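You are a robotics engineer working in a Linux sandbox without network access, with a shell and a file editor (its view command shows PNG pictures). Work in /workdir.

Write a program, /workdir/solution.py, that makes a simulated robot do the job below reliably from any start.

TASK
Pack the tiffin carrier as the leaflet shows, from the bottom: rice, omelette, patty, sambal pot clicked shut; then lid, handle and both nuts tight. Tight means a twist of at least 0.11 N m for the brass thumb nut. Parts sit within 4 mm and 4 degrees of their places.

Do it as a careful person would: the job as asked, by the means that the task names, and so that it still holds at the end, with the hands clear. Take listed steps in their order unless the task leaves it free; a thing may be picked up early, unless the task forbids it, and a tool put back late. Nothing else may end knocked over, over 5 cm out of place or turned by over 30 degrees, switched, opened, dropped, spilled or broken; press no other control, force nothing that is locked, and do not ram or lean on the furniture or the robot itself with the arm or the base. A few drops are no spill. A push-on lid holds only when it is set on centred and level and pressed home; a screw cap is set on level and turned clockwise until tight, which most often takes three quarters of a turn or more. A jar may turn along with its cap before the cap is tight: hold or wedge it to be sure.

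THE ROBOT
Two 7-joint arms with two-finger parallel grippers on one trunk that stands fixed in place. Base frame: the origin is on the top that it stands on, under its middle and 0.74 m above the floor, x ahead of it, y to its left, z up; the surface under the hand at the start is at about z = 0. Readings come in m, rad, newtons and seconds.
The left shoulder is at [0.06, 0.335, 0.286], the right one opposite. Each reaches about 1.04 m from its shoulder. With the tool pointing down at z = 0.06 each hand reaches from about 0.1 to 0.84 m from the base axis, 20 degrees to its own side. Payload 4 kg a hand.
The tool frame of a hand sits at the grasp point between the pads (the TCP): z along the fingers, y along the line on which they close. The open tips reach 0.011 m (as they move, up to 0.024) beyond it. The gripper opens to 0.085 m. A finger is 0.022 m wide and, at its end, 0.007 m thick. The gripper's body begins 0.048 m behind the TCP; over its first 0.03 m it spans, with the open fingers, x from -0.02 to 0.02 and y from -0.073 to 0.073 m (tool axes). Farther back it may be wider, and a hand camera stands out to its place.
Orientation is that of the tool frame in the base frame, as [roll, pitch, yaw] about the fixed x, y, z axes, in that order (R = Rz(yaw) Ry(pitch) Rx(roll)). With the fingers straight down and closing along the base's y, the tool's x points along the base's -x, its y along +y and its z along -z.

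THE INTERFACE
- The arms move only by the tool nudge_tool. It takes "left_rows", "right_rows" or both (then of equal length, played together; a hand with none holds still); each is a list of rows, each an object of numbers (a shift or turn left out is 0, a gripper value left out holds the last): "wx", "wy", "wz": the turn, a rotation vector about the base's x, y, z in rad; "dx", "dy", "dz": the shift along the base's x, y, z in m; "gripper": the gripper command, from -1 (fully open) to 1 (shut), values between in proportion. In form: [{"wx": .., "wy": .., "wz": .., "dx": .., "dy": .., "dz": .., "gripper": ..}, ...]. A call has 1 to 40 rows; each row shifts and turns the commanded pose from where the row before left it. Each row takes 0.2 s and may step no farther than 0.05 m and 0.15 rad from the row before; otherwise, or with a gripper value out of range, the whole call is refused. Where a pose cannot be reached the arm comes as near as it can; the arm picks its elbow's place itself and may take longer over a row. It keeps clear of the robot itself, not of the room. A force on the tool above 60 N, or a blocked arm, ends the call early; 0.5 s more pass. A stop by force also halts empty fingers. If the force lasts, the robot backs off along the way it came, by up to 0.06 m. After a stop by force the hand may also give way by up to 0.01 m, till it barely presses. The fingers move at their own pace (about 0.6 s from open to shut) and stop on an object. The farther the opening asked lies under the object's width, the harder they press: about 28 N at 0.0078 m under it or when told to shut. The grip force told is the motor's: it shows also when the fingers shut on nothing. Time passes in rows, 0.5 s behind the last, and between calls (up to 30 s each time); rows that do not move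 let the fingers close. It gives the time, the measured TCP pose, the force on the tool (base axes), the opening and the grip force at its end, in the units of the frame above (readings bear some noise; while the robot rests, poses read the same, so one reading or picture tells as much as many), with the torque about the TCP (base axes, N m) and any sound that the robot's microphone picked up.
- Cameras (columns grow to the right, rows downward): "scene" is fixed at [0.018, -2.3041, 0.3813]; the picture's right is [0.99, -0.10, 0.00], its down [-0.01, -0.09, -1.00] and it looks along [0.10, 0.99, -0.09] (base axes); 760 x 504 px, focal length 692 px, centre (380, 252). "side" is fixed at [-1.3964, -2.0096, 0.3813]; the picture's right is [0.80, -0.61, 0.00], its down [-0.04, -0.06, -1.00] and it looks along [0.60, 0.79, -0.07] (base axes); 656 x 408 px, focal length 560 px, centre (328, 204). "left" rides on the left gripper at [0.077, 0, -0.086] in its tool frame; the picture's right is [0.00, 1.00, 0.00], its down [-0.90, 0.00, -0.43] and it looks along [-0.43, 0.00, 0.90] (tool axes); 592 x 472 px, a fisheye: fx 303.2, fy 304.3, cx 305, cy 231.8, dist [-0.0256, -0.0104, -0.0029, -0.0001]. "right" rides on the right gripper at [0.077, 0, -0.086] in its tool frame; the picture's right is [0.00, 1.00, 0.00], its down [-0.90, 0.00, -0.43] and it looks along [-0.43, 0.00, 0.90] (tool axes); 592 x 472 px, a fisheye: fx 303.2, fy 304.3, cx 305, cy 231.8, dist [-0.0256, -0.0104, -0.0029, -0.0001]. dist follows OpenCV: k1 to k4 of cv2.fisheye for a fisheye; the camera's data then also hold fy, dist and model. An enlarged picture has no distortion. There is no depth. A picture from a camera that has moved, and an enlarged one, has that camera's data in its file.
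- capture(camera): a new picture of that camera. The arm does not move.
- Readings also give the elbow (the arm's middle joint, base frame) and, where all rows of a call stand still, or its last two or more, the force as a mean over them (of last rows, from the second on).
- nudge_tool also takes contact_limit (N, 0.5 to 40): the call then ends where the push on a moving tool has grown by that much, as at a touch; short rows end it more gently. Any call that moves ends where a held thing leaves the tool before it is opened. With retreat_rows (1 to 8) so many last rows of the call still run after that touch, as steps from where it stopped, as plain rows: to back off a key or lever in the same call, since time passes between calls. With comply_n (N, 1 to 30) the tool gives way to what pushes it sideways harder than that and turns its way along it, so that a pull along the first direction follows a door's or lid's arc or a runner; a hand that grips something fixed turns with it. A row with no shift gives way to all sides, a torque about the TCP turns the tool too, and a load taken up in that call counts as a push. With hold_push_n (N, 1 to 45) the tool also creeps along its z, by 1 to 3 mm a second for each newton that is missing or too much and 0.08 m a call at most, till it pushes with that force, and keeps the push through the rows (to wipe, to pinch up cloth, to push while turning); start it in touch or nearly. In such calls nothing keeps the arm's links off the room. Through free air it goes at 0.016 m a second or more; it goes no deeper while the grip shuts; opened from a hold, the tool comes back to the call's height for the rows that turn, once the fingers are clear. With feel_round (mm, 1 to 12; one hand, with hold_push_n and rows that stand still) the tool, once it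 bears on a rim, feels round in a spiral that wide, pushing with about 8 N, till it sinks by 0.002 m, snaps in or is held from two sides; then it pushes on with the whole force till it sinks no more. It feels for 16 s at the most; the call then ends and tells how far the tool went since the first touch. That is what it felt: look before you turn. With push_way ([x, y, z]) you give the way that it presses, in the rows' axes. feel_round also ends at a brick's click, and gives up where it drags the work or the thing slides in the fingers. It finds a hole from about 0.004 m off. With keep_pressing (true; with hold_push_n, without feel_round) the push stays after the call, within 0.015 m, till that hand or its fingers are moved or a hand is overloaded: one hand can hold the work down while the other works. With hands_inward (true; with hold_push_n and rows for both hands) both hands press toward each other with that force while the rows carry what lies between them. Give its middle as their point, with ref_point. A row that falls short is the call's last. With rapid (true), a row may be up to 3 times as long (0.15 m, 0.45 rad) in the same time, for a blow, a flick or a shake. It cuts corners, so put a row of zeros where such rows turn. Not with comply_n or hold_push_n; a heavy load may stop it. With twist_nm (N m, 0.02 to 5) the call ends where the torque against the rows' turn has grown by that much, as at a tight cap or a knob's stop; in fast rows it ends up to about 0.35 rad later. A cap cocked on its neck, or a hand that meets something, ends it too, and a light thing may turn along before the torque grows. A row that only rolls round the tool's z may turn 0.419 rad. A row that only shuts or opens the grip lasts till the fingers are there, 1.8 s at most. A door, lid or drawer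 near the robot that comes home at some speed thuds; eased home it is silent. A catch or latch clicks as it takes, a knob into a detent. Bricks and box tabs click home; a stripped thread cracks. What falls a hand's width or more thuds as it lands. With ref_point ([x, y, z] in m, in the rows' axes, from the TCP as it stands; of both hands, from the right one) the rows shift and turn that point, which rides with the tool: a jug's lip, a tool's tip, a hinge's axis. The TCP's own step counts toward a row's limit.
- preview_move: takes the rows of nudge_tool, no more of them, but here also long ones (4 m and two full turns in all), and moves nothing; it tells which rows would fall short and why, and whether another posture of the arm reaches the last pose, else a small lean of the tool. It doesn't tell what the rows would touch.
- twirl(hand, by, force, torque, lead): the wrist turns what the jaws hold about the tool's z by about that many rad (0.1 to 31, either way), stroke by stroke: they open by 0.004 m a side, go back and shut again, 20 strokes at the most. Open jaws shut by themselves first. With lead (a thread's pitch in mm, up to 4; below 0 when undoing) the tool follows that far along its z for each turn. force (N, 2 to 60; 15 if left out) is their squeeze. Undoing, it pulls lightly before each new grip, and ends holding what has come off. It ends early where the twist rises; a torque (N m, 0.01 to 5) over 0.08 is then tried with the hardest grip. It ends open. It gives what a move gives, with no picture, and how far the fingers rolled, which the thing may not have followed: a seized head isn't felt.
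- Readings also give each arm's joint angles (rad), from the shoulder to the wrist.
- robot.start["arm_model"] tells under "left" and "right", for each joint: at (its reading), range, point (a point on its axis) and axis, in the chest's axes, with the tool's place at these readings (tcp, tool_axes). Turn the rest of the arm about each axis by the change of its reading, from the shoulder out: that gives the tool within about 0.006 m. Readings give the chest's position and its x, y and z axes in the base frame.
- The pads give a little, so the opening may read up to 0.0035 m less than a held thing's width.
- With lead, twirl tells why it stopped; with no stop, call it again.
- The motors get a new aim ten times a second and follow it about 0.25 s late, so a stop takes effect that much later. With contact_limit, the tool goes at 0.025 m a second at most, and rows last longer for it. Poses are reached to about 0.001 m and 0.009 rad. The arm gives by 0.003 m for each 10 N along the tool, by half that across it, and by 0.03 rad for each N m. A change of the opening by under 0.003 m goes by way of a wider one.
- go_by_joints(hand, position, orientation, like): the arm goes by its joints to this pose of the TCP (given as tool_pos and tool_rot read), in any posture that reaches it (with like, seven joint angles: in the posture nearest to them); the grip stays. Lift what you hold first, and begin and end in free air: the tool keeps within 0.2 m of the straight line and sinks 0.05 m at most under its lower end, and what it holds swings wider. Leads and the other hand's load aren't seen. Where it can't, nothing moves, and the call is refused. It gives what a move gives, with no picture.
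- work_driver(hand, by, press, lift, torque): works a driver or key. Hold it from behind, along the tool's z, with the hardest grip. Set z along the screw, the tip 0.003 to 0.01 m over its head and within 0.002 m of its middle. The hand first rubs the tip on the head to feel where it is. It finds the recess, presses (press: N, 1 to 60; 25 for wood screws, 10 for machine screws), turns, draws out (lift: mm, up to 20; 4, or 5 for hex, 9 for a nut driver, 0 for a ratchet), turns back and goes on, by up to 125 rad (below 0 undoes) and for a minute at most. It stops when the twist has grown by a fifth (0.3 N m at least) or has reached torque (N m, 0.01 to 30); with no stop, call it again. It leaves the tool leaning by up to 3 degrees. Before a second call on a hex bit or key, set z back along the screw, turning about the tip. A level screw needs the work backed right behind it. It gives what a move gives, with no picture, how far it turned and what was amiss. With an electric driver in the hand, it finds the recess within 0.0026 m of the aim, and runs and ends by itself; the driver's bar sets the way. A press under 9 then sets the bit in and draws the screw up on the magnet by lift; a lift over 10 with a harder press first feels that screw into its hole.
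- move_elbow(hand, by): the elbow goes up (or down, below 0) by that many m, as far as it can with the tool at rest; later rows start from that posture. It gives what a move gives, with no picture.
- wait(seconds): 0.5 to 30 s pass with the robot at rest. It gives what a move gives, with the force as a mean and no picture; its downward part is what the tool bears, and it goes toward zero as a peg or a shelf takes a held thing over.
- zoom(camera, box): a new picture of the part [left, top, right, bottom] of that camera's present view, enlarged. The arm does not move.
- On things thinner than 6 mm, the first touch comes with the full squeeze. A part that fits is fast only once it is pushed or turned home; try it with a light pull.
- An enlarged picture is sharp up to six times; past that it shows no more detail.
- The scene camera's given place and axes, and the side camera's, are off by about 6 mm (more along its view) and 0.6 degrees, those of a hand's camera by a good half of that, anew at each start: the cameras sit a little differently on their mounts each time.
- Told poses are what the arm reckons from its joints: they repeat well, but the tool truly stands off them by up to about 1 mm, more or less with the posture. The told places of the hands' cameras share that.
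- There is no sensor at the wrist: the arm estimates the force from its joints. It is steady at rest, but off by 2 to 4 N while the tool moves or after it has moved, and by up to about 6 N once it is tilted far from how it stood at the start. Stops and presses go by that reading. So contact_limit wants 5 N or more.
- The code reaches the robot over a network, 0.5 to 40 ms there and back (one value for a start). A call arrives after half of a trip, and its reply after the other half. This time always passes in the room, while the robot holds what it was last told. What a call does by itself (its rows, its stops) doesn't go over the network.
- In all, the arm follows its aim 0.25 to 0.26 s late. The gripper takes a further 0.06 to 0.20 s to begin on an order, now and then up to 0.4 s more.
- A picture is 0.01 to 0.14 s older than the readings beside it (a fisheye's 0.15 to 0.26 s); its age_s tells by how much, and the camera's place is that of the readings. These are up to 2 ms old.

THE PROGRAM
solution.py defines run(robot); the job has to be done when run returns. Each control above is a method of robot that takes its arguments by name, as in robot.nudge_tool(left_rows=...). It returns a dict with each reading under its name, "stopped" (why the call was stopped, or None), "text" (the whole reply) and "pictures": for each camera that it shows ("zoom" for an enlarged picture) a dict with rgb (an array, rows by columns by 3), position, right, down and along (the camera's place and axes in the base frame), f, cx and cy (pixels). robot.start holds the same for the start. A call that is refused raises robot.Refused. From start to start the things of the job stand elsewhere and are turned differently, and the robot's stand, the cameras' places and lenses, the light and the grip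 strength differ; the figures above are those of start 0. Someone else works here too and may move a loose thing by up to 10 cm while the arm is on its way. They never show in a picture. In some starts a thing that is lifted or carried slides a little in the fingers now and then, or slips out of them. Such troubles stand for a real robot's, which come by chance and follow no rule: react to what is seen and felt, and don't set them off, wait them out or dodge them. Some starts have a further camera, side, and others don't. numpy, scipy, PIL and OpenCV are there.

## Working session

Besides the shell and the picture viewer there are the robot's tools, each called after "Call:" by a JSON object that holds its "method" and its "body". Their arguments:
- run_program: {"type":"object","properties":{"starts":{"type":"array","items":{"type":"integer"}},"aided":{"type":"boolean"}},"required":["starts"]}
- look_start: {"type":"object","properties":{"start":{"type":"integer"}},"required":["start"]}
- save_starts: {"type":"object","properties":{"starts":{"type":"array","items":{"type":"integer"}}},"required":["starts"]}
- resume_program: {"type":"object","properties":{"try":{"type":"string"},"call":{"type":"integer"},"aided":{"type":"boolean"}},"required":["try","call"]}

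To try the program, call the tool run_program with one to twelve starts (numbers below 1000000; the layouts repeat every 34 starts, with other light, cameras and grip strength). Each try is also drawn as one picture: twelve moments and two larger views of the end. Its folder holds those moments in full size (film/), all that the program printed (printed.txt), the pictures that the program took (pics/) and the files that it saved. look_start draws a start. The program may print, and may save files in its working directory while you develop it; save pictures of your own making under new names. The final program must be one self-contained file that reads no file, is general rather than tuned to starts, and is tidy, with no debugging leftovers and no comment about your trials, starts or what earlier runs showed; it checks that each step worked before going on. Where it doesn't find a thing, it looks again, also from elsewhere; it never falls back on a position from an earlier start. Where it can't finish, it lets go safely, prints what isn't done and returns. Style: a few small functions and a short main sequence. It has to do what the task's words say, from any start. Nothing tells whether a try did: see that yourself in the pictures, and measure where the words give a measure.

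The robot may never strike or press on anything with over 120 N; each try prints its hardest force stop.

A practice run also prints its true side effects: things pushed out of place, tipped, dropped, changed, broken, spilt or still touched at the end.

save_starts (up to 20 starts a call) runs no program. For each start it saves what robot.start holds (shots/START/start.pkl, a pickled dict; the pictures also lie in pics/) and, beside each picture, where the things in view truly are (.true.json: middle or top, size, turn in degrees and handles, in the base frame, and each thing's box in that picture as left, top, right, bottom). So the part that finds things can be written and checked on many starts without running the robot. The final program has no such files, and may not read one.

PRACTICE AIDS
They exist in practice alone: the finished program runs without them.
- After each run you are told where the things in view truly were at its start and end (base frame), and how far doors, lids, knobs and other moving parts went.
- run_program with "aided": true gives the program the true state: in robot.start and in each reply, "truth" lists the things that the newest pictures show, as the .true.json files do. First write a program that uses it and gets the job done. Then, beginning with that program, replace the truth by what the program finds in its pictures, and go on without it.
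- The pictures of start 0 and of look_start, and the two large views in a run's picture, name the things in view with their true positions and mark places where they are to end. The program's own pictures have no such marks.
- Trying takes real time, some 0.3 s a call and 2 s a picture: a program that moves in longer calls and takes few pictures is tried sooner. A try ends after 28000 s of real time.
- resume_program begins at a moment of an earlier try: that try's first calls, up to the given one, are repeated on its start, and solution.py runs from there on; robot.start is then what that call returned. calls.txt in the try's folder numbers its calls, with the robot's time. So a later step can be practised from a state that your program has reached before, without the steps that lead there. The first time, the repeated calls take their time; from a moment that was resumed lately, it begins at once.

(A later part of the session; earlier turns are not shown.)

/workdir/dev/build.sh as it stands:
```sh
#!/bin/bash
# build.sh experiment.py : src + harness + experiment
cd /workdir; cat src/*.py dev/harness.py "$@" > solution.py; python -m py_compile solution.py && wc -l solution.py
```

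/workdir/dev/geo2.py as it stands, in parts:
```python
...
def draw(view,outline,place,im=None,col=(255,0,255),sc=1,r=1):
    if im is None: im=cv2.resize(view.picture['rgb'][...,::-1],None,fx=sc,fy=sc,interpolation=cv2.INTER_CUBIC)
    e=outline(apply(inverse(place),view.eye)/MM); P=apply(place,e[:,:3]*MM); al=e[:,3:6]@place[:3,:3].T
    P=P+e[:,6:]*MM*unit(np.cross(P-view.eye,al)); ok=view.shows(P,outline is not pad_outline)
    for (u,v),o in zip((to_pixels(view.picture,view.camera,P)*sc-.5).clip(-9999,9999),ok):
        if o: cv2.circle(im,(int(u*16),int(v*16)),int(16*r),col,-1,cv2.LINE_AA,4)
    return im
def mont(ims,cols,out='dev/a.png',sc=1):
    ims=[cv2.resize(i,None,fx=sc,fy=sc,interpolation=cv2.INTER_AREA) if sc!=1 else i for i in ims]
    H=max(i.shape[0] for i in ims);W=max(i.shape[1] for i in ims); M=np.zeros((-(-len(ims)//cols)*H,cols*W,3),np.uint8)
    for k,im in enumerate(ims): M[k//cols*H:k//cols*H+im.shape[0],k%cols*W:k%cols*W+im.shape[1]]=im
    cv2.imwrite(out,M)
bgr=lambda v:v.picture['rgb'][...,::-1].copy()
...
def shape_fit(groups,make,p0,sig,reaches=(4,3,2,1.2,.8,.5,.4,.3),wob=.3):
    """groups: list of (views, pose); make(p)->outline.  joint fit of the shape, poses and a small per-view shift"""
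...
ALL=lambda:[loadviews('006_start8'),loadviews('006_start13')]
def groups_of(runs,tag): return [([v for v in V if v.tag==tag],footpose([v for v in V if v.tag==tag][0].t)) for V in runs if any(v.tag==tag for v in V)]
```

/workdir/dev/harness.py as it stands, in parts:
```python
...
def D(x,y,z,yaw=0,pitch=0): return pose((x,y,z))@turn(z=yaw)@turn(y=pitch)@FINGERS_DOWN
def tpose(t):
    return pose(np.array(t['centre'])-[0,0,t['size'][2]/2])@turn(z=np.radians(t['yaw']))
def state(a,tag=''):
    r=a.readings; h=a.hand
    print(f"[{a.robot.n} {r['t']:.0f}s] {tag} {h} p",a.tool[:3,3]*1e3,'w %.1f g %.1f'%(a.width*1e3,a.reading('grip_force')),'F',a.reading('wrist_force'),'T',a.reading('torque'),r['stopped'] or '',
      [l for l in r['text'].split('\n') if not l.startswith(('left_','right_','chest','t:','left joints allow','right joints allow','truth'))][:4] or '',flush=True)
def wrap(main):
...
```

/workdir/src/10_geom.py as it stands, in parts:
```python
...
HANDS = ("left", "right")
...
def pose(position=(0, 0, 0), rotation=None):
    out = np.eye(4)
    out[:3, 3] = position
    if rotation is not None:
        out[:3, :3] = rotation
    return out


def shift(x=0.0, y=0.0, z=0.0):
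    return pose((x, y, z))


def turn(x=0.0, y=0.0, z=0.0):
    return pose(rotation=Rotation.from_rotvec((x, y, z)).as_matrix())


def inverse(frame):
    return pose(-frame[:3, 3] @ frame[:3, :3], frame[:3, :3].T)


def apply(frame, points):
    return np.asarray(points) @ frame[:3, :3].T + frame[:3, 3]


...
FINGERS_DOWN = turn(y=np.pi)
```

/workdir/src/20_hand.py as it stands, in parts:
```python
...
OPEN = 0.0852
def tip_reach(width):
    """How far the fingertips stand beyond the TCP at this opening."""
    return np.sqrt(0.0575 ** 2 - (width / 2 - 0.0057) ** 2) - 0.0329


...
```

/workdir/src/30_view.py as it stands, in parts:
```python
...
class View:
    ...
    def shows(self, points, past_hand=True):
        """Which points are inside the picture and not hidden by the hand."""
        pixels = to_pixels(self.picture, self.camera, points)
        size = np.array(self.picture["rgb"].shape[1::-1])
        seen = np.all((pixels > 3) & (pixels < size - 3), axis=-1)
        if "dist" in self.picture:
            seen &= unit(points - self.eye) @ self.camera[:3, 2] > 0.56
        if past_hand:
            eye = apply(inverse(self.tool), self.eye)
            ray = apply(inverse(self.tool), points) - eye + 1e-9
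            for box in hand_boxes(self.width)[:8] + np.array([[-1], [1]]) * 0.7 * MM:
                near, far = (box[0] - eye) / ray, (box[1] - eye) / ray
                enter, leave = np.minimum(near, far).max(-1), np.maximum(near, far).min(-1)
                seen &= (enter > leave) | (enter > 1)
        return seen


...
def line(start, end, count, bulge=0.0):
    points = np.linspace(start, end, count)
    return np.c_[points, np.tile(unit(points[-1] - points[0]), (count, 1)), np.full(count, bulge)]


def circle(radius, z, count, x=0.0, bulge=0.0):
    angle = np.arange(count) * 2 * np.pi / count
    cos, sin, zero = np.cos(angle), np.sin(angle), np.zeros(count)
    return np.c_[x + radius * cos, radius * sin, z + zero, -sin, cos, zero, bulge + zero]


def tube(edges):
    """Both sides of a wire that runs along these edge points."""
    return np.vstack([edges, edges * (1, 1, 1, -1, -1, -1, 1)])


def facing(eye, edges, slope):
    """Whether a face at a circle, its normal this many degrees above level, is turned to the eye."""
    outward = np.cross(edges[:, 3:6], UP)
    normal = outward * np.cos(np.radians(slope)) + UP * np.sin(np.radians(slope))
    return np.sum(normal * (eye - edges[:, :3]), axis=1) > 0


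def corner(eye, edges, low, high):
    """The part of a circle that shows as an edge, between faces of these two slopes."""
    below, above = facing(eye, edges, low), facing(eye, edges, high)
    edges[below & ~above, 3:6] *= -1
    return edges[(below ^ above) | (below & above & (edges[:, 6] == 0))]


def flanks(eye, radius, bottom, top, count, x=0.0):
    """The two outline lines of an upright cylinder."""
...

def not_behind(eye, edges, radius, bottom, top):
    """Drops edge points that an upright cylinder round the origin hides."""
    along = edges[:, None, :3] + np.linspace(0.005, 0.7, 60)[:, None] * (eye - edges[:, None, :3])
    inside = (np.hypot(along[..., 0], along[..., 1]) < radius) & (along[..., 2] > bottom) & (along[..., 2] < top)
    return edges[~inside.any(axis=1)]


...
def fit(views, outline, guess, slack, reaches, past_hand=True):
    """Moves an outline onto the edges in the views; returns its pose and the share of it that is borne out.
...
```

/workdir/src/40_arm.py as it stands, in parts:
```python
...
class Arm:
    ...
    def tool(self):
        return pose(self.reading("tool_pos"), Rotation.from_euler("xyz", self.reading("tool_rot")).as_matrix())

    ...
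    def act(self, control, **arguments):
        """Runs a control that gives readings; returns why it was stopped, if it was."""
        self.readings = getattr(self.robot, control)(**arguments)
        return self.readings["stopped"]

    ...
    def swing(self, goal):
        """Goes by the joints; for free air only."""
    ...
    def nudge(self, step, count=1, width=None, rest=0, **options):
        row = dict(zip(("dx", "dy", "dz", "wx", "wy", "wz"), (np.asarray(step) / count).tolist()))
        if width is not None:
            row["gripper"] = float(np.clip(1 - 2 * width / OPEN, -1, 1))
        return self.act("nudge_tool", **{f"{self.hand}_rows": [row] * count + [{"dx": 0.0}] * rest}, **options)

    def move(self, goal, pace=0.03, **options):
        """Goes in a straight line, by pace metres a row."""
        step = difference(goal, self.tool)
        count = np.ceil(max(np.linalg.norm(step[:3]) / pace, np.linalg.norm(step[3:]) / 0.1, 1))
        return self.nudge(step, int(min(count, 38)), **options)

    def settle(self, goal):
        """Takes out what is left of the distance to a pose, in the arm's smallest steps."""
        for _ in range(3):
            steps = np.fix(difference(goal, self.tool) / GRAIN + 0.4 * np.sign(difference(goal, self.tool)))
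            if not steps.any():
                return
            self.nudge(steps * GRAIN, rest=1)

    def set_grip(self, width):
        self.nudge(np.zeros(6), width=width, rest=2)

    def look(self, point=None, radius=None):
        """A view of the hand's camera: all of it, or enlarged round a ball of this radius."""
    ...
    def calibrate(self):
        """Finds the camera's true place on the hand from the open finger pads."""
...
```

View /workdir/dev/a.png

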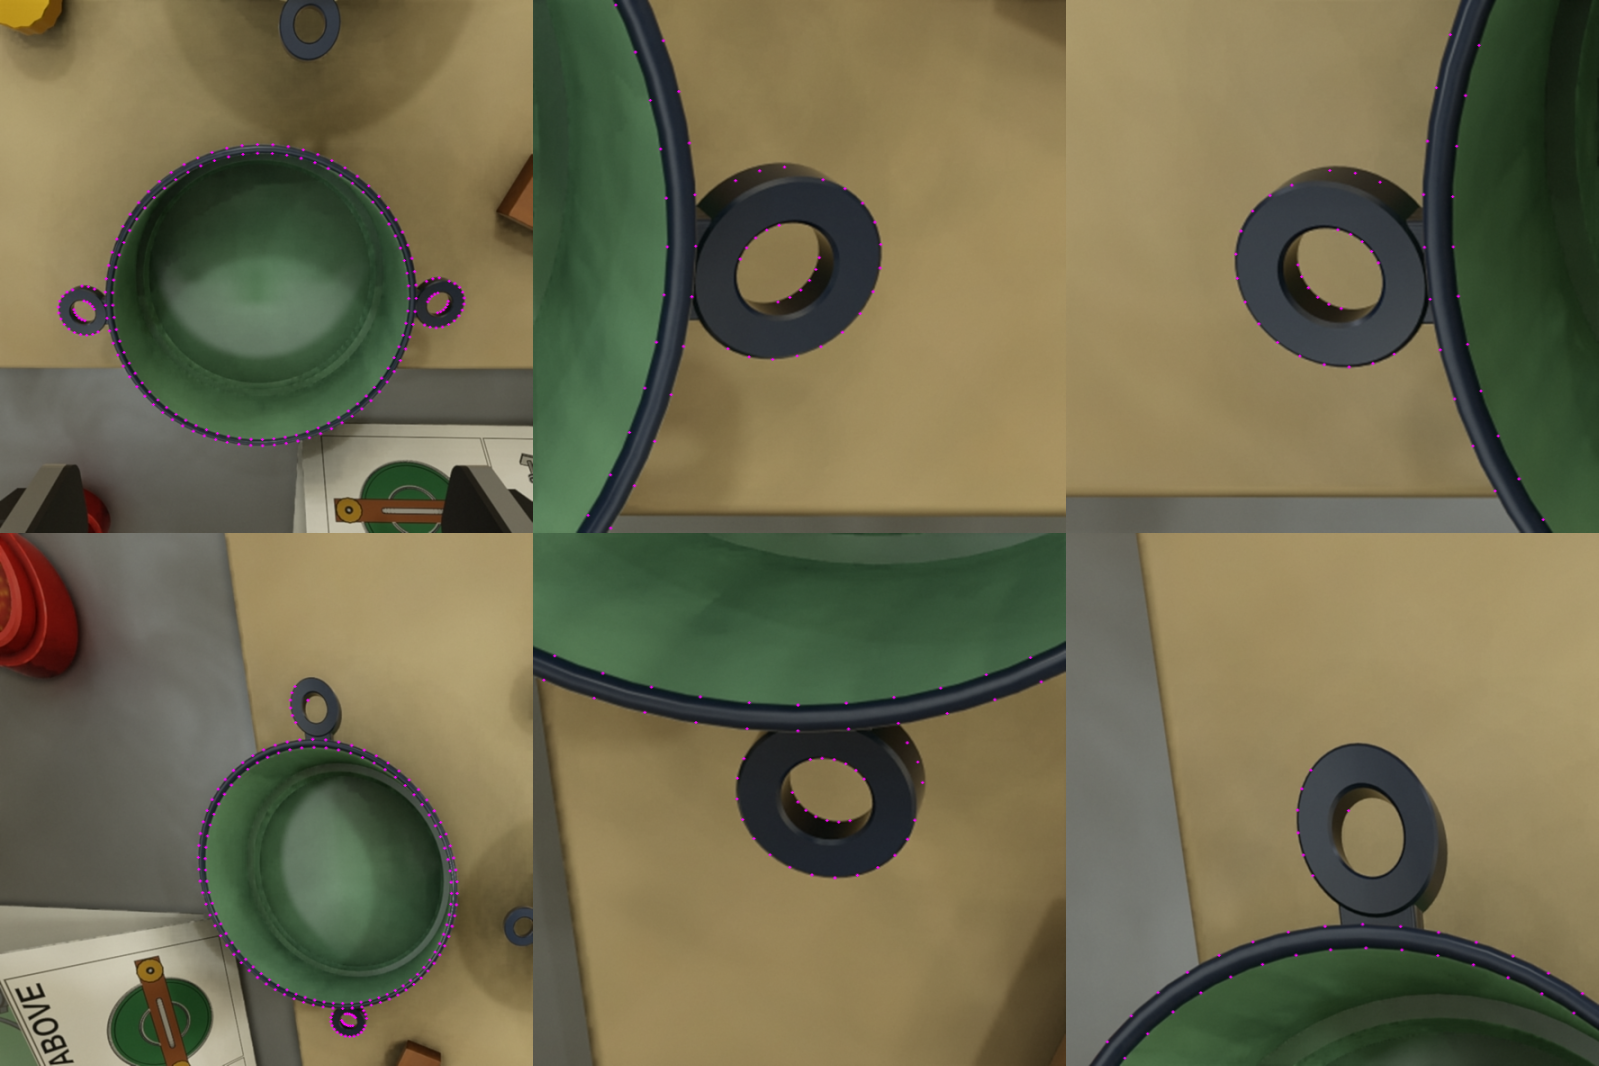

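View /workdir/dev/b.png

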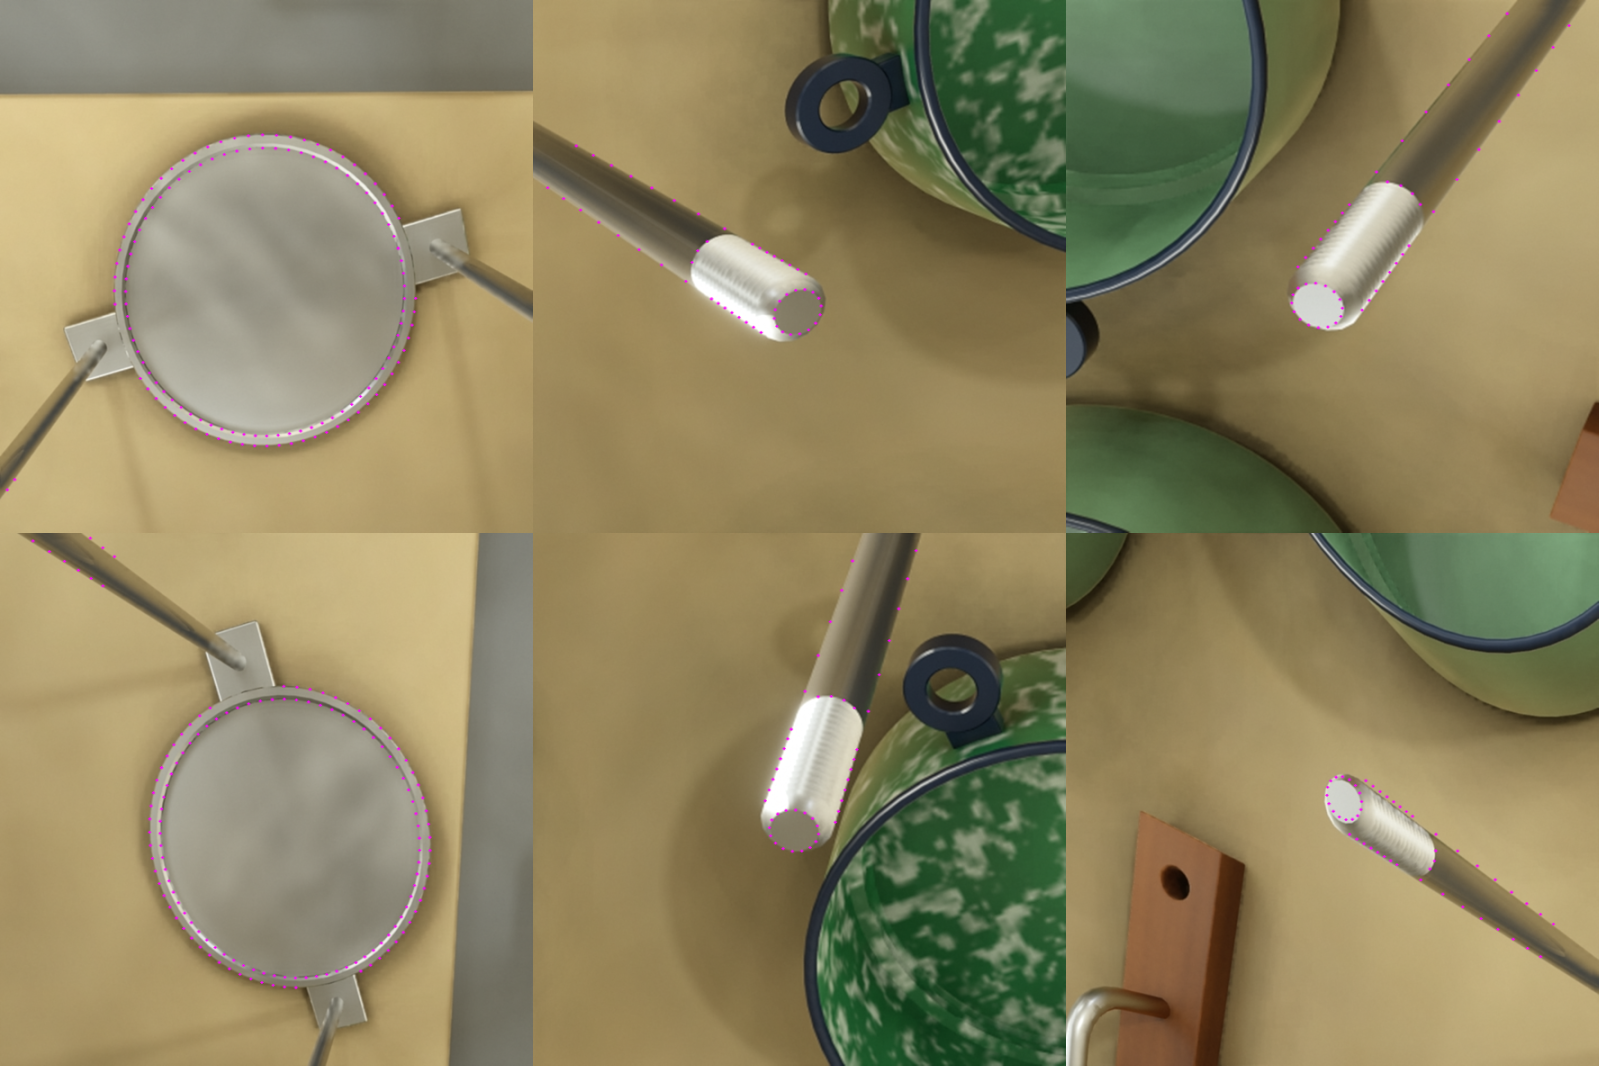

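```bash
cd /workdir && sed -i 's/seen &= (enter > leave) | (enter > 1)/seen \&= (enter > leave) | (enter > 1) | (leave < 0)/' src/30_view.py && python - <<'EOF'
exec(open('dev/geo2.py').read())
runs=ALL(); A,B=runs
pick=lambda V,t:[v for v in V if v.tag==t]
L=pick(A,'sambal pot')[:2]+pick(B,'sambal pot lid')+pick(A,'brass thumb nut')[:2]+pick(A,'potato patty')[:3]+pick(A,'enamel lid')[:3]+pick(A,'rice mound')+pick(B,'rice mound')
mont([bgr(v) for v in L],4,sc=.68)
EOF
```

```text
(no output)
```

View /workdir/dev/a.png

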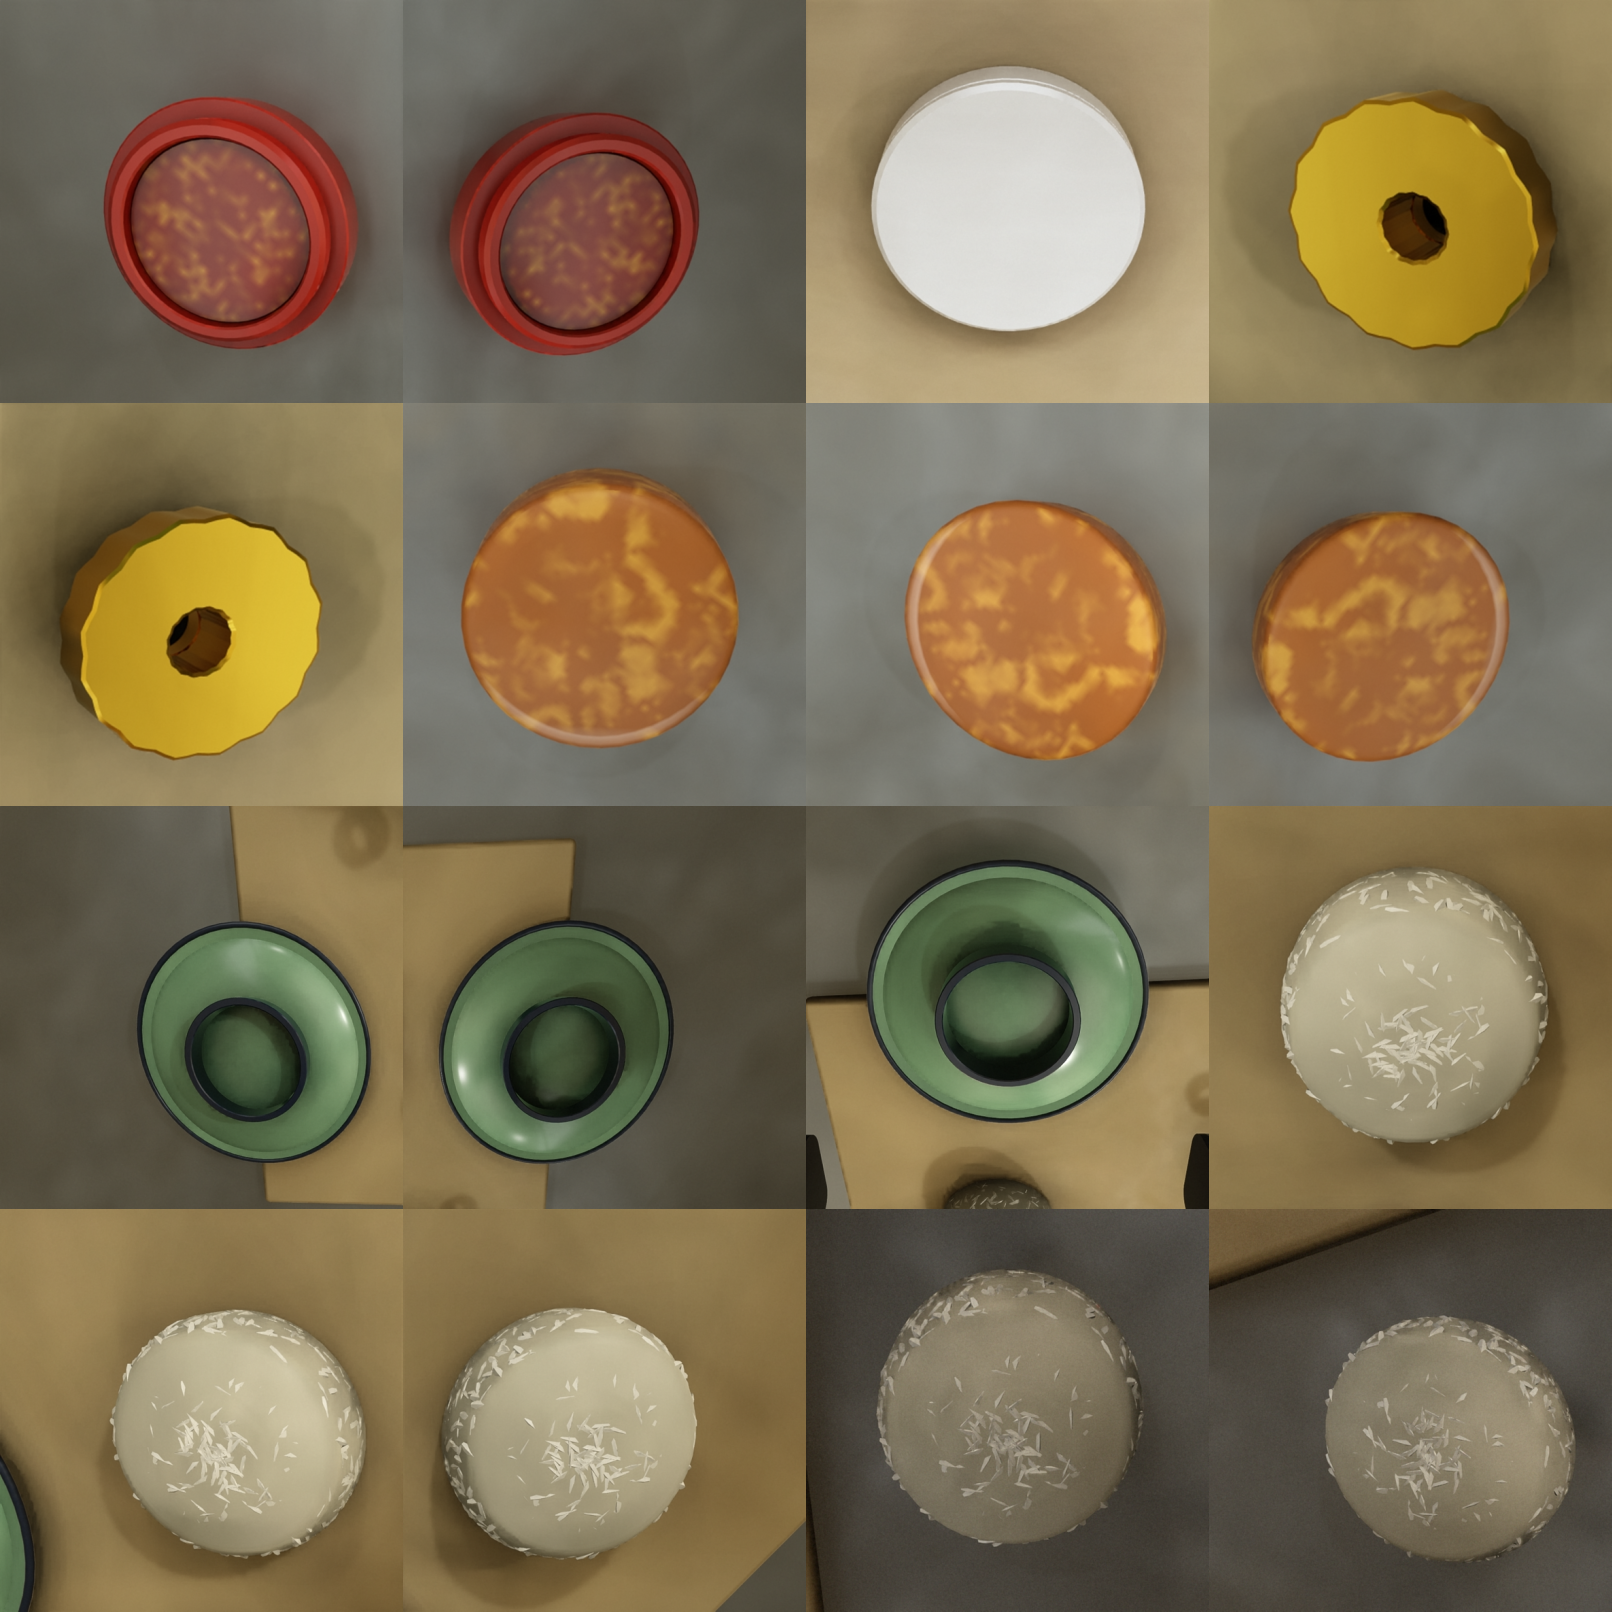

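```bash
cd /workdir && python - <<'EOF'
s=open('src/30_view.py').read()
s=s.replace('''def not_behind(''','''def drum(eye, radius, bottom, top, rounding=0.0):
    """The edges of a short cylinder."""
    upper = circle(radius - rounding, top - rounding, 48, bulge=rounding)
    lower = circle(radius - rounding, bottom + rounding, 48, bulge=rounding)
    return np.vstack([corner(eye, upper, 0, 90), corner(eye, lower, -90, 0),
                      flanks(eye, radius, bottom + rounding + 1, top - rounding - 1, 3)])


def not_behind(''')
open('src/30_view.py','w').write(s)
EOF
python - <<'EOF'
exec(open('dev/geo2.py').read())
runs=ALL(); ims=[]
def go(tag,mk,p0,sig={},n=2,**k):
    G=groups_of(runs,tag); print(tag); p,P,pl=shape_fit(G,mk,p0,sig,**k); ims.extend(draw(v,mk(p),pl(0,v),r=1.5) for v in G[0][0][1:1+n] or G[0][0][:1])
def mk(p):
    def o(eye):
        rows=[line((-70,s*p['w'],p['h']),(70,s*p['w'],p['h']),20) for s in(1,-1)]+[line((s*p['l'],-10,p['h']),(s*p['l'],10,p['h']),6) for s in(1,-1)]
        rows+=[circle(p['r'],p['h'],16,s*p['e']) for s in(1,-1)]+[tube(line((-p['lw']+8,0,p['lz']),(p['lw']-8,0,p['lz']),8,p['lr']))]
        rows+=[tube(line((s*p['lw'],0,p['h']+6),(s*p['lw'],0,p['lz']-8),4,p['lr'])) for s in(1,-1)]
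        return np.vstack(rows)
    return o
go('carrying handle',mk,dict(w=12,l=80,h=18,r=4,e=66,lw=27,lz=46,lr=3),{'h':5,'lw':5},n=2)
def mk(p):
    def o(eye):
        body=not_behind(eye,drum(eye,p['R'],0,p['zs']),p['Rn'],p['zs'],p['h'])
        t=circle(p['Rn'],p['h'],48); return np.vstack([body,t,circle(p['Ri'],p['h'],48)])
    return o
go('sambal pot',mk,dict(R=24,zs=16,Rn=21,Ri=18,h=24),{'h':.5},reaches=(2,1.5,1,.8,.5,.4,.3))
go('sambal pot lid',lambda p:lambda eye:drum(eye,p['R'],0,p['h'],p['b']),dict(R=24,h=11,b=.8),{'h':.3,'b':.3})
go('brass thumb nut',lambda p:lambda eye:np.vstack([drum(eye,p['R'],p['z0'],p['h']),circle(p['r'],p['h'],16)]),dict(R=12.7,z0=0,h=16,r=3.4),{'h':.5},reaches=(1.5,1,.8,.5,.4,.3))
go('potato patty',lambda p:lambda eye:drum(eye,p['R'],0,p['h'],p['b']),dict(R=26,h=21,b=2),{'h':.5})
go('rice mound',lambda p:lambda eye:drum(eye,p['R'],0,p['h'],p['b']),dict(R=28.5,h=30,b=4),{})
def mk(p):
    def o(eye):
        k=circle(p['Rk'],p['h'],36); ki=circle(p['Ri'],p['h'],36); kb=circle(p['Rk'],p['zk'],36)
        return np.vstack([tube(circle(p['R'],p['z'],72,bulge=p['t'])),k[~facing(eye,k,0)],ki[facing(eye,ki,0)],kb[facing(eye,kb,0)]])
    return o
go('enamel lid',mk,dict(R=54.2,z=5,t=1.3,Rk=25,Ri=22,h=23,zk=10),{'h':.5,'z':4,'zk':4},n=3)
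mont(ims,4,sc=.68)
EOF
```

```text
carrying handle
{'w': 11.85, 'l': 79.25, 'h': 14.38, 'r': 3.98, 'e': 65.46, 'lw': 28.51, 'lz': 46.84, 'lr': 2.48} inl 0.71 wob [0.17 0.2  0.03]
  pose err [-0.34 -0.69 -0.  ] -0.53
  pose err [-0.33  0.55  0.  ] 0.13
sambal pot
{'R': 23.87, 'zs': 16.8, 'Rn': 20.42, 'Ri': 17.38, 'h': 23.62} inl 0.86 wob [0.13 0.25 0.1 ]
  pose err [-0.35 -1.18 -0.  ] 0.0
  pose err [-0.24 -0.19  0.  ] 0.0
sambal pot lid
{'R': 24.14, 'h': 10.98, 'b': 0.82} inl 1.0 wob [0. 0. 0.]
  pose err [ 0.07  0.22 -0.  ] 0.0
brass thumb nut
{'R': 12.65, 'z0': 3.05, 'h': 15.72, 'r': 3.7} inl 0.71 wob [0.05 0.09 0.03]
  pose err [-0.57 -0.61 -0.  ] 0.0
potato patty
{'R': 25.78, 'h': 20.83, 'b': 2.94} inl 0.99 wob [0.15 0.1  0.08]
  pose err [-0.4  -0.78 -0.  ] 0.0
rice mound
{'R': 27.08, 'h': 28.61, 'b': 5.18} inl 0.63 wob [0.07 0.1  0.04]
  pose err [-2.03 -0.24 -0.  ] -0.0
  pose err [-2.25  0.19 -0.  ] 0.0
enamel lid
{'R': 54.4, 'z': 6.07, 't': 1.08, 'Rk': 26.84, 'Ri': 24.19, 'h': 23.0, 'zk': 11.66} inl 0.95 wob [0.19 0.28 0.07]
  pose err [-0.06  0.04 -0.  ] 0.0
  pose err [-0.24 -0.27  0.  ] -0.0
```

View /workdir/dev/a.png

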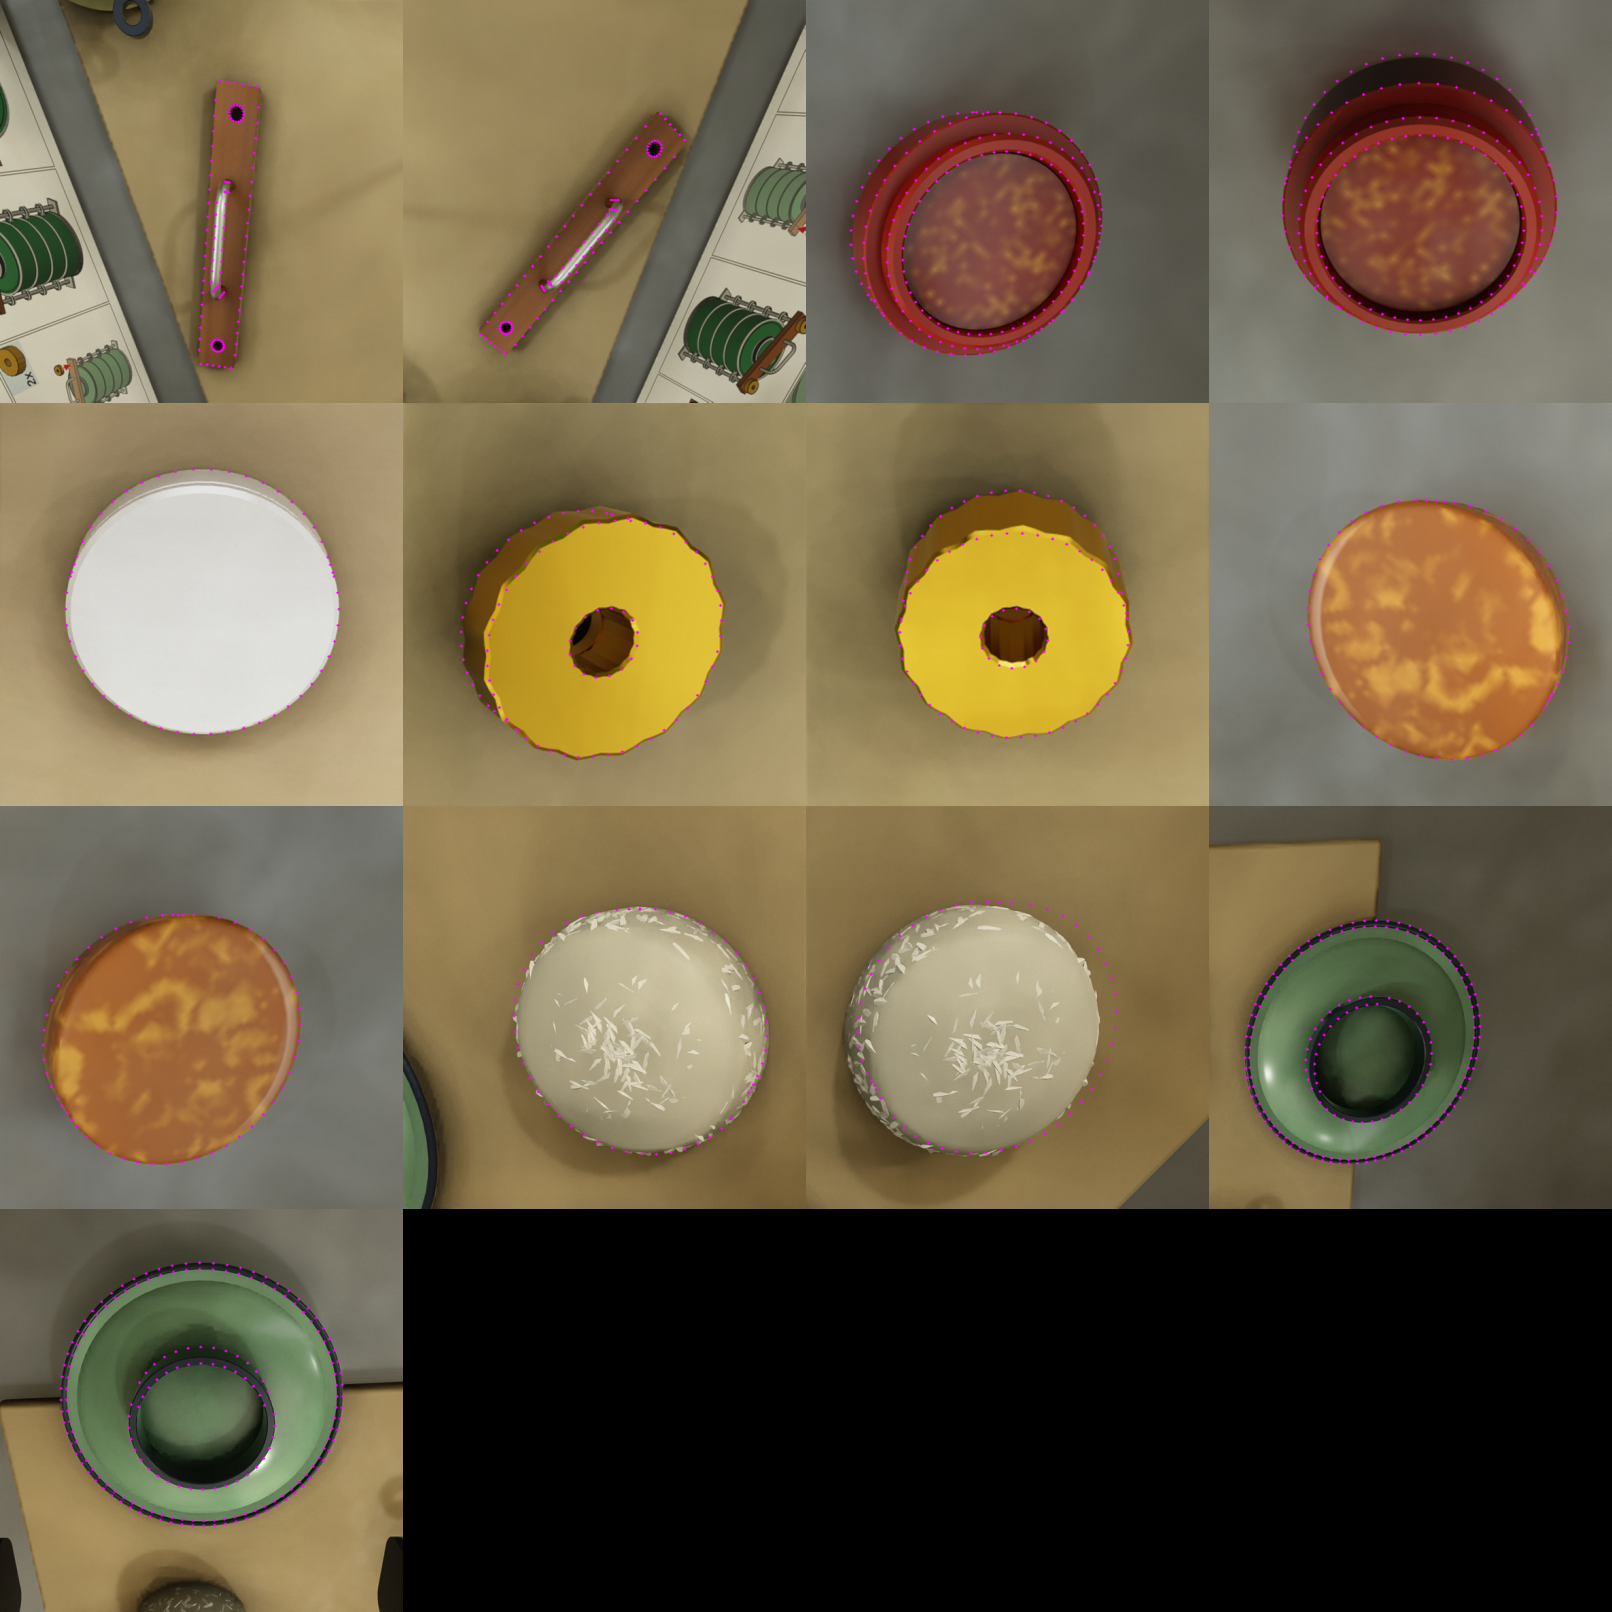

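```bash
cd /workdir && cat > src/50_parts.py <<'EOF'


# ---------------------------------------------------------------- the parts (origin: middle of the foot)

ROD_X, ROD_TOP = 66.0, 222.0


def tin_outline(eye):
    rows = [tube(circle(53.6, 44.9, 60, bulge=1.22))]
    for x in (ROD_X, -ROD_X):
        top, hole_top, hole_foot = circle(9, 37.9, 24, x), circle(4.55, 37.9, 24, x), circle(4.55, 33.8, 24, x)
        ear = np.vstack([top[~facing(eye, top, -10) & (abs(top[:, 0]) > 61)],
                         hole_top[facing(eye, hole_top, -20)], hole_foot[~facing(eye, hole_foot, 20)]])
        rows.append(not_behind(eye, ear, 55, 0, 46))
    return np.vstack(rows)


def lid_outline(eye):
    outer, inner, foot = circle(26.9, 23, 36), circle(24.2, 23, 36), circle(26.9, 11.7, 36)
    return np.vstack([not_behind(eye, tube(circle(54.5, 6.1, 60, bulge=1.1)), 27, 10, 23),
                      outer[~facing(eye, outer, 0)], inner[facing(eye, inner, 0)], foot[facing(eye, foot, 0)]])


def pot_outline(eye):
    return np.vstack([not_behind(eye, drum(eye, 24, 0, 17), 20.5, 17, 24), circle(20.5, 23.8, 36),
                      circle(17.4, 23.8, 36)])


def nut_outline(eye):
    return np.vstack([drum(eye, 12.7, 3, 16), circle(3.7, 16, 16)])


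def handle_outline(eye):
    rows = [tube(line((-20, 0, 46.7), (20, 0, 46.7), 6, bulge=2.5))]
    for side in (1, -1):
        rows += [line((-72, side * 12, 14), (72, side * 12, 14), 20), circle(4, 14, 20, side * ROD_X),
                 line((side * 80, -10, 14), (side * 80, 10, 14), 6)]
    return np.vstack(rows)


def rods_outline(eye):
    """The threaded ends of the frame's rods."""
    rows = []
    for x in (ROD_X, -ROD_X):
        thread_end = circle(3, 204.2, 16, x)
        rows += [circle(2, ROD_TOP, 14, x), flanks(eye, 3, 206, 220, 8, x), thread_end[facing(eye, thread_end, -20)]]
    return np.vstack(rows)
EOF
cat >> dev/harness.py <<'EOF'
def tget(robot,n,i=0): return [t for t in robot.start['truth'] if t['name']==n][i]
def tnear(robot,n,p):
    c=[t for t in robot.seen if t['name']==n]
    return min(c,key=lambda t:np.linalg.norm(np.array(t['centre'])-p)) if c else None
def tshow(robot,n,p):
    t=tnear(robot,n,p); print('   truth',t and {k:v for k,v in t.items() if k not in('box','size')})
def footpose(t):
    p=tpose(t); p[2,3]=t['foot_top_z'][0]; return p
def high(G,z=.3):
    H=G.copy(); H[2,3]=z; return H
def perr(p): return np.r_[p[:3,3]*1e3,np.degrees(Rotation.from_matrix(p[:3,:3]).as_rotvec())]
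EOF
cat > dev/ex5.py <<'EOF'
def main(robot):
    A={h:Arm(robot,h) for h in HANDS}; L,R=A['left'],A['right']
    first=tget(robot,'tiffin frame')['centre'][1]<0.03
    if first:
        R.calibrate(); a=R
        t=tget(robot,'enamel tin',3); P=footpose(t)
        def inhand(P,G):
            held=inverse(G)@P; v=a.look(); v=a.look(apply(a.tool@held,(0,0,.04)),.085)
            Q,s=fit([v],tin_outline,a.tool@held,(3,3,3,5,5,5),(4,3,2,1.5,1,.6,.4,.3)); print(' inhand',s,perr(inverse(a.tool@held)@Q),'world',perr(Q)); tshow(robot,'enamel tin',Q[:3,3]); return Q
        for depth,mode in((.016,'wall'),(.026,'wall'),(.02,'inside')):
            if mode=='wall': G=P@turn(z=-.2)@shift(0,-.053,depth+tip_reach(.003))@FINGERS_DOWN; w0,w1=.03,0
            else: G=P@turn(z=1.05+np.pi)@shift(0,0,.015+tip_reach(.08))@FINGERS_DOWN; w0,w1=.06,OPEN
            a.swing(high(G,.2)) ; a.set_grip(w0); a.move(G); a.settle(G); state(a,'down'); a.set_grip(w1); state(a,'grip')
            a.move(high(G,.15),.02); state(a,'lift'); inhand(P,G)
            a.move(shift(0,.1)@high(G,.2),.05); a.move(high(G,.15),.05); state(a,'shake'); Q=inhand(P,G)
            a.move(shift(z=.01)@G); a.move(shift(z=-.005)@G,contact_limit=6); state(a,'set'); a.set_grip(w0); a.move(high(G,.15)); a.set_grip(OPEN)
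            v=a.look(P[:3,3],.09); P,s=fit([v],tin_outline,P,(3,3,1,1,1,5),(4,3,2,1.5,1,.6,.4,.3)); print(' after',s,perr(P))
        R.move(high(R.tool))
        for a,n,dia,yaw in((R,'potato patty',.052,-.3),(L,'rice mound',.056,0.2)):
            t=tget(robot,n); P=footpose(t); G=D(*P[:2,3],P[2,3]+.005+tip_reach(dia),yaw+np.pi); 
            a.swing(high(G,.2)); a.set_grip(dia+.02); a.move(G); a.settle(G)
            for d in(-.002,0,.001,.0015,.002):
                a.set_grip(dia-d); state(a,f'{n} asked {(dia-d)*1e3:.1f}')
            a.move(high(G,.12),.02); state(a,'lift'); a.look(); tshow(robot,n,P[:3,3]); a.move(G,.02); a.set_grip(dia+.02); a.move(high(G)); a.look(); tshow(robot,n,P[:3,3])
    else:
        a=R; a.calibrate()
        pot=footpose(tget(robot,'sambal pot')); lid=footpose(tget(robot,'sambal pot lid'))
        G=D(*lid[:2,3],lid[2,3]+.002+tip_reach(.048),np.pi); a.swing(high(G,.15)); a.set_grip(.07); a.move(G); a.settle(G); a.set_grip(0); state(a,'lid'); held=inverse(G)@pose(lid[:3,3])
        a.move(high(G,.12)); a.look(); G=pose(pot[:3,3]+[0,0,.017])@inverse(held); a.move(high(G,.12)); a.move(shift(z=.012)@G); a.settle(shift(z=.012)@G); a.look()
        a.move(shift(z=-.003)@G,contact_limit=6); state(a,'touch'); a.look(); tshow(robot,'sambal pot lid',G[:3,3])
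        for f in(10,15,20,30):
            a.nudge(np.zeros(6),6,hold_push_n=f); state(a,f'press {f}'); a.look(); tshow(robot,'sambal pot lid',G[:3,3])
        a.set_grip(.07); a.move(high(G,.1)); a.look(); tshow(robot,'sambal pot lid',G[:3,3]); a.move(high(G))
        nut=footpose(tget(robot,'brass thumb nut',1)); G=D(*nut[:2,3],nut[2,3]+.004+tip_reach(.025),np.pi); a.swing(high(G,.2)); a.set_grip(.045); a.move(G); a.settle(G); a.set_grip(0); state(a,'nut')
        held=inverse(G)@pose(nut[:3,3]); a.move(high(G)); v=a.look(apply(a.tool@held,(0,0,.01)),.025)
        Q,s=fit([v],nut_outline,a.tool@held,(2,2,2,4,4,0),(2,1.5,1,.6,.4,.3)); print(' inhand',s,perr(inverse(a.tool@held)@Q)); held=inverse(a.tool)@Q
        F=footpose(tget(robot,'tiffin frame')); tip=apply(F,(-.066,0,.222)); G=pose(tip+[0,0,.03])@inverse(held); a.swing(high(G)); a.move(shift(.06)@G); a.act('wait',seconds=.5)
        v=a.look(tip,.02); F,s=fit([v],rods_outline,F,(2,2,.01,.01,.01,.01),(2,1.5,1,.6,.4,.3)); tip=apply(F,(-.066,0,.222)); print(' tip',tip*1e3,s)
        G=pose(tip+[0,0,.003])@inverse(held); a.move(G); a.settle(G); state(a,'over'); a.move(shift(z=-.012)@G,contact_limit=5); state(a,'touch'); a.look(); tshow(robot,'brass thumb nut',tip)
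        for i in range(2):
            a.act('twirl',hand='right',by=6.,force=20,torque=.15,lead=1.); state(a,'twirl'); print(a.readings['text'][-600:]); a.look(); tshow(robot,'brass thumb nut',tip)
run=wrap(main)
EOF
dev/build.sh dev/ex5.py
```

```text
517 solution.py
```

Call:
{"method": "run_program", "body": {"starts": [8,13], "aided": true}}

```text
start 8: the program ran to its end; ended at 133 s after 84 calls; force stops 0; side effects: none; picture: runs/007_start8/film.png
truly, at the start (base frame, m): tiffin frame middle [0.247, -0.004, 0.119], turned 106.0 degrees; enamel tin middle [0.211, 0.207, 0.031], turned -67.0 degrees; enamel tin middle [0.413, 0.212, 0.031], turned -90.0 degrees; enamel tin middle [0.303, -0.202, 0.031], turned 178.0 degrees; enamel tin middle [0.456, -0.218, 0.031], turned 91.0 degrees; rice mound middle [0.374, 0.388, 0.024], turned -148.0 degrees; spring onion omelette middle [0.227, 0.386, 0.017], turned -43.0 degrees; potato patty middle [0.359, -0.498, 0.011], turned -125.0 degrees; sambal pot middle [0.593, -0.325, 0.012], turned -129.0 degrees; enamel lid middle [0.494, 0.377, 0.02], turned 78.0 degrees; carrying handle middle [0.447, -0.043, 0.032], turned -113.0 degrees; sambal pot lid middle [0.113, -0.159, 0.006], turned 91.0 degrees; brass thumb nut middle [0.353, -0.299, 0.016], turned 39.0 degrees; brass thumb nut middle [0.293, -0.494, 0.008], turned -81.0 degrees; tiffin leaflet middle [0.628, 0.012, 0.133], turned -91.0 degrees; beige prep board middle [0.338, 0.012, 0.004], turned -90.0 degrees
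truly, at the end (base frame, m): tiffin frame middle [0.247, -0.004, 0.119], turned 106.0 degrees; enamel tin middle [0.211, 0.207, 0.031], turned -67.0 degrees; enamel tin middle [0.413, 0.212, 0.031], turned -90.0 degrees; enamel tin middle [0.303, -0.202, 0.031], turned 178.0 degrees; enamel tin middle [0.457, -0.216, 0.031], turned 91.0 degrees; rice mound middle [0.374, 0.388, 0.024], turned -146.0 degrees; spring onion omelette middle [0.227, 0.386, 0.017], turned -43.0 degrees; potato patty middle [0.361, -0.498, 0.011], turned -126.0 degrees; sambal pot middle [0.593, -0.325, 0.012], turned -129.0 degrees; enamel lid middle [0.494, 0.377, 0.02], turned 78.0 degrees; carrying handle middle [0.447, -0.043, 0.032], turned -113.0 degrees; sambal pot lid middle [0.113, -0.159, 0.006], turned 91.0 degrees; brass thumb nut middle [0.353, -0.299, 0.016], turned 39.0 degrees; brass thumb nut middle [0.293, -0.494, 0.008], turned -81.0 degrees
real 240 s, robot 133 s, calls 84, cpu 2

start 13: the program ran to its end; ended at 119 s after 48 calls; force stops 0; side effects: none; picture: runs/007_start13/film.png
truly, at the start (base frame, m): tiffin frame middle [0.28, 0.066, 0.119], turned 97.0 degrees; enamel tin middle [0.2, 0.224, 0.031], turned 180.0 degrees; enamel tin middle [0.415, 0.246, 0.031], turned 9.0 degrees; enamel tin middle [0.184, -0.199, 0.031], turned -157.0 degrees; enamel tin middle [0.413, -0.188, 0.031], turned -90.0 degrees; rice mound middle [0.314, 0.51, 0.016], turned 156.0 degrees; spring onion omelette middle [0.259, 0.392, 0.017], turned -135.0 degrees; potato patty middle [0.156, -0.505, 0.011], turned 139.0 degrees; sambal pot middle [0.367, -0.511, 0.012], turned 159.0 degrees; enamel lid middle [0.614, 0.362, 0.012], turned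 -3.0 degrees; carrying handle middle [0.453, 0.012, 0.032], turned -90.0 degrees; sambal pot lid middle [0.297, -0.364, 0.014], turned -96.0 degrees; brass thumb nut middle [0.179, -0.323, 0.016], turned 91.0 degrees; brass thumb nut middle [0.621, -0.373, 0.008], turned 113.0 degrees; beige prep board middle [0.338, 0.012, 0.004], turned -90.0 degrees; tiffin leaflet middle [0.625, -0.026, 0.133], turned -92.0 degrees
truly, at the end (base frame, m): tiffin frame middle [0.28, 0.065, 0.119], turned 95.0 degrees; enamel tin middle [0.2, 0.224, 0.031], turned 180.0 degrees; enamel tin middle [0.415, 0.246, 0.031], turned 9.0 degrees; enamel tin middle [0.184, -0.199, 0.031], turned -157.0 degrees; enamel tin middle [0.413, -0.188, 0.031], turned -90.0 degrees; rice mound middle [0.314, 0.51, 0.016], turned 156.0 degrees; spring onion omelette middle [0.259, 0.392, 0.017], turned -135.0 degrees; potato patty middle [0.156, -0.505, 0.011], turned 139.0 degrees; sambal pot middle [0.368, -0.512, 0.012], turned 159.0 degrees; enamel lid middle [0.614, 0.362, 0.012], turned -3.0 degrees; carrying handle middle [0.453, 0.012, 0.032], turned -90.0 degrees; sambal pot lid middle [0.368, -0.512, 0.023], turned -98.0 degrees; brass thumb nut middle [0.179, -0.323, 0.016], turned 91.0 degrees; brass thumb nut middle [0.286, -0.001, 0.229], turned 140.0 degrees; beige prep board middle [0.338, 0.012, 0.004], turned -90.0 degrees; tiffin leaflet middle [0.625, -0.026, 0.133], turned -92.0 degrees
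real 246 s, robot 119 s, calls 48, cpu 2
```

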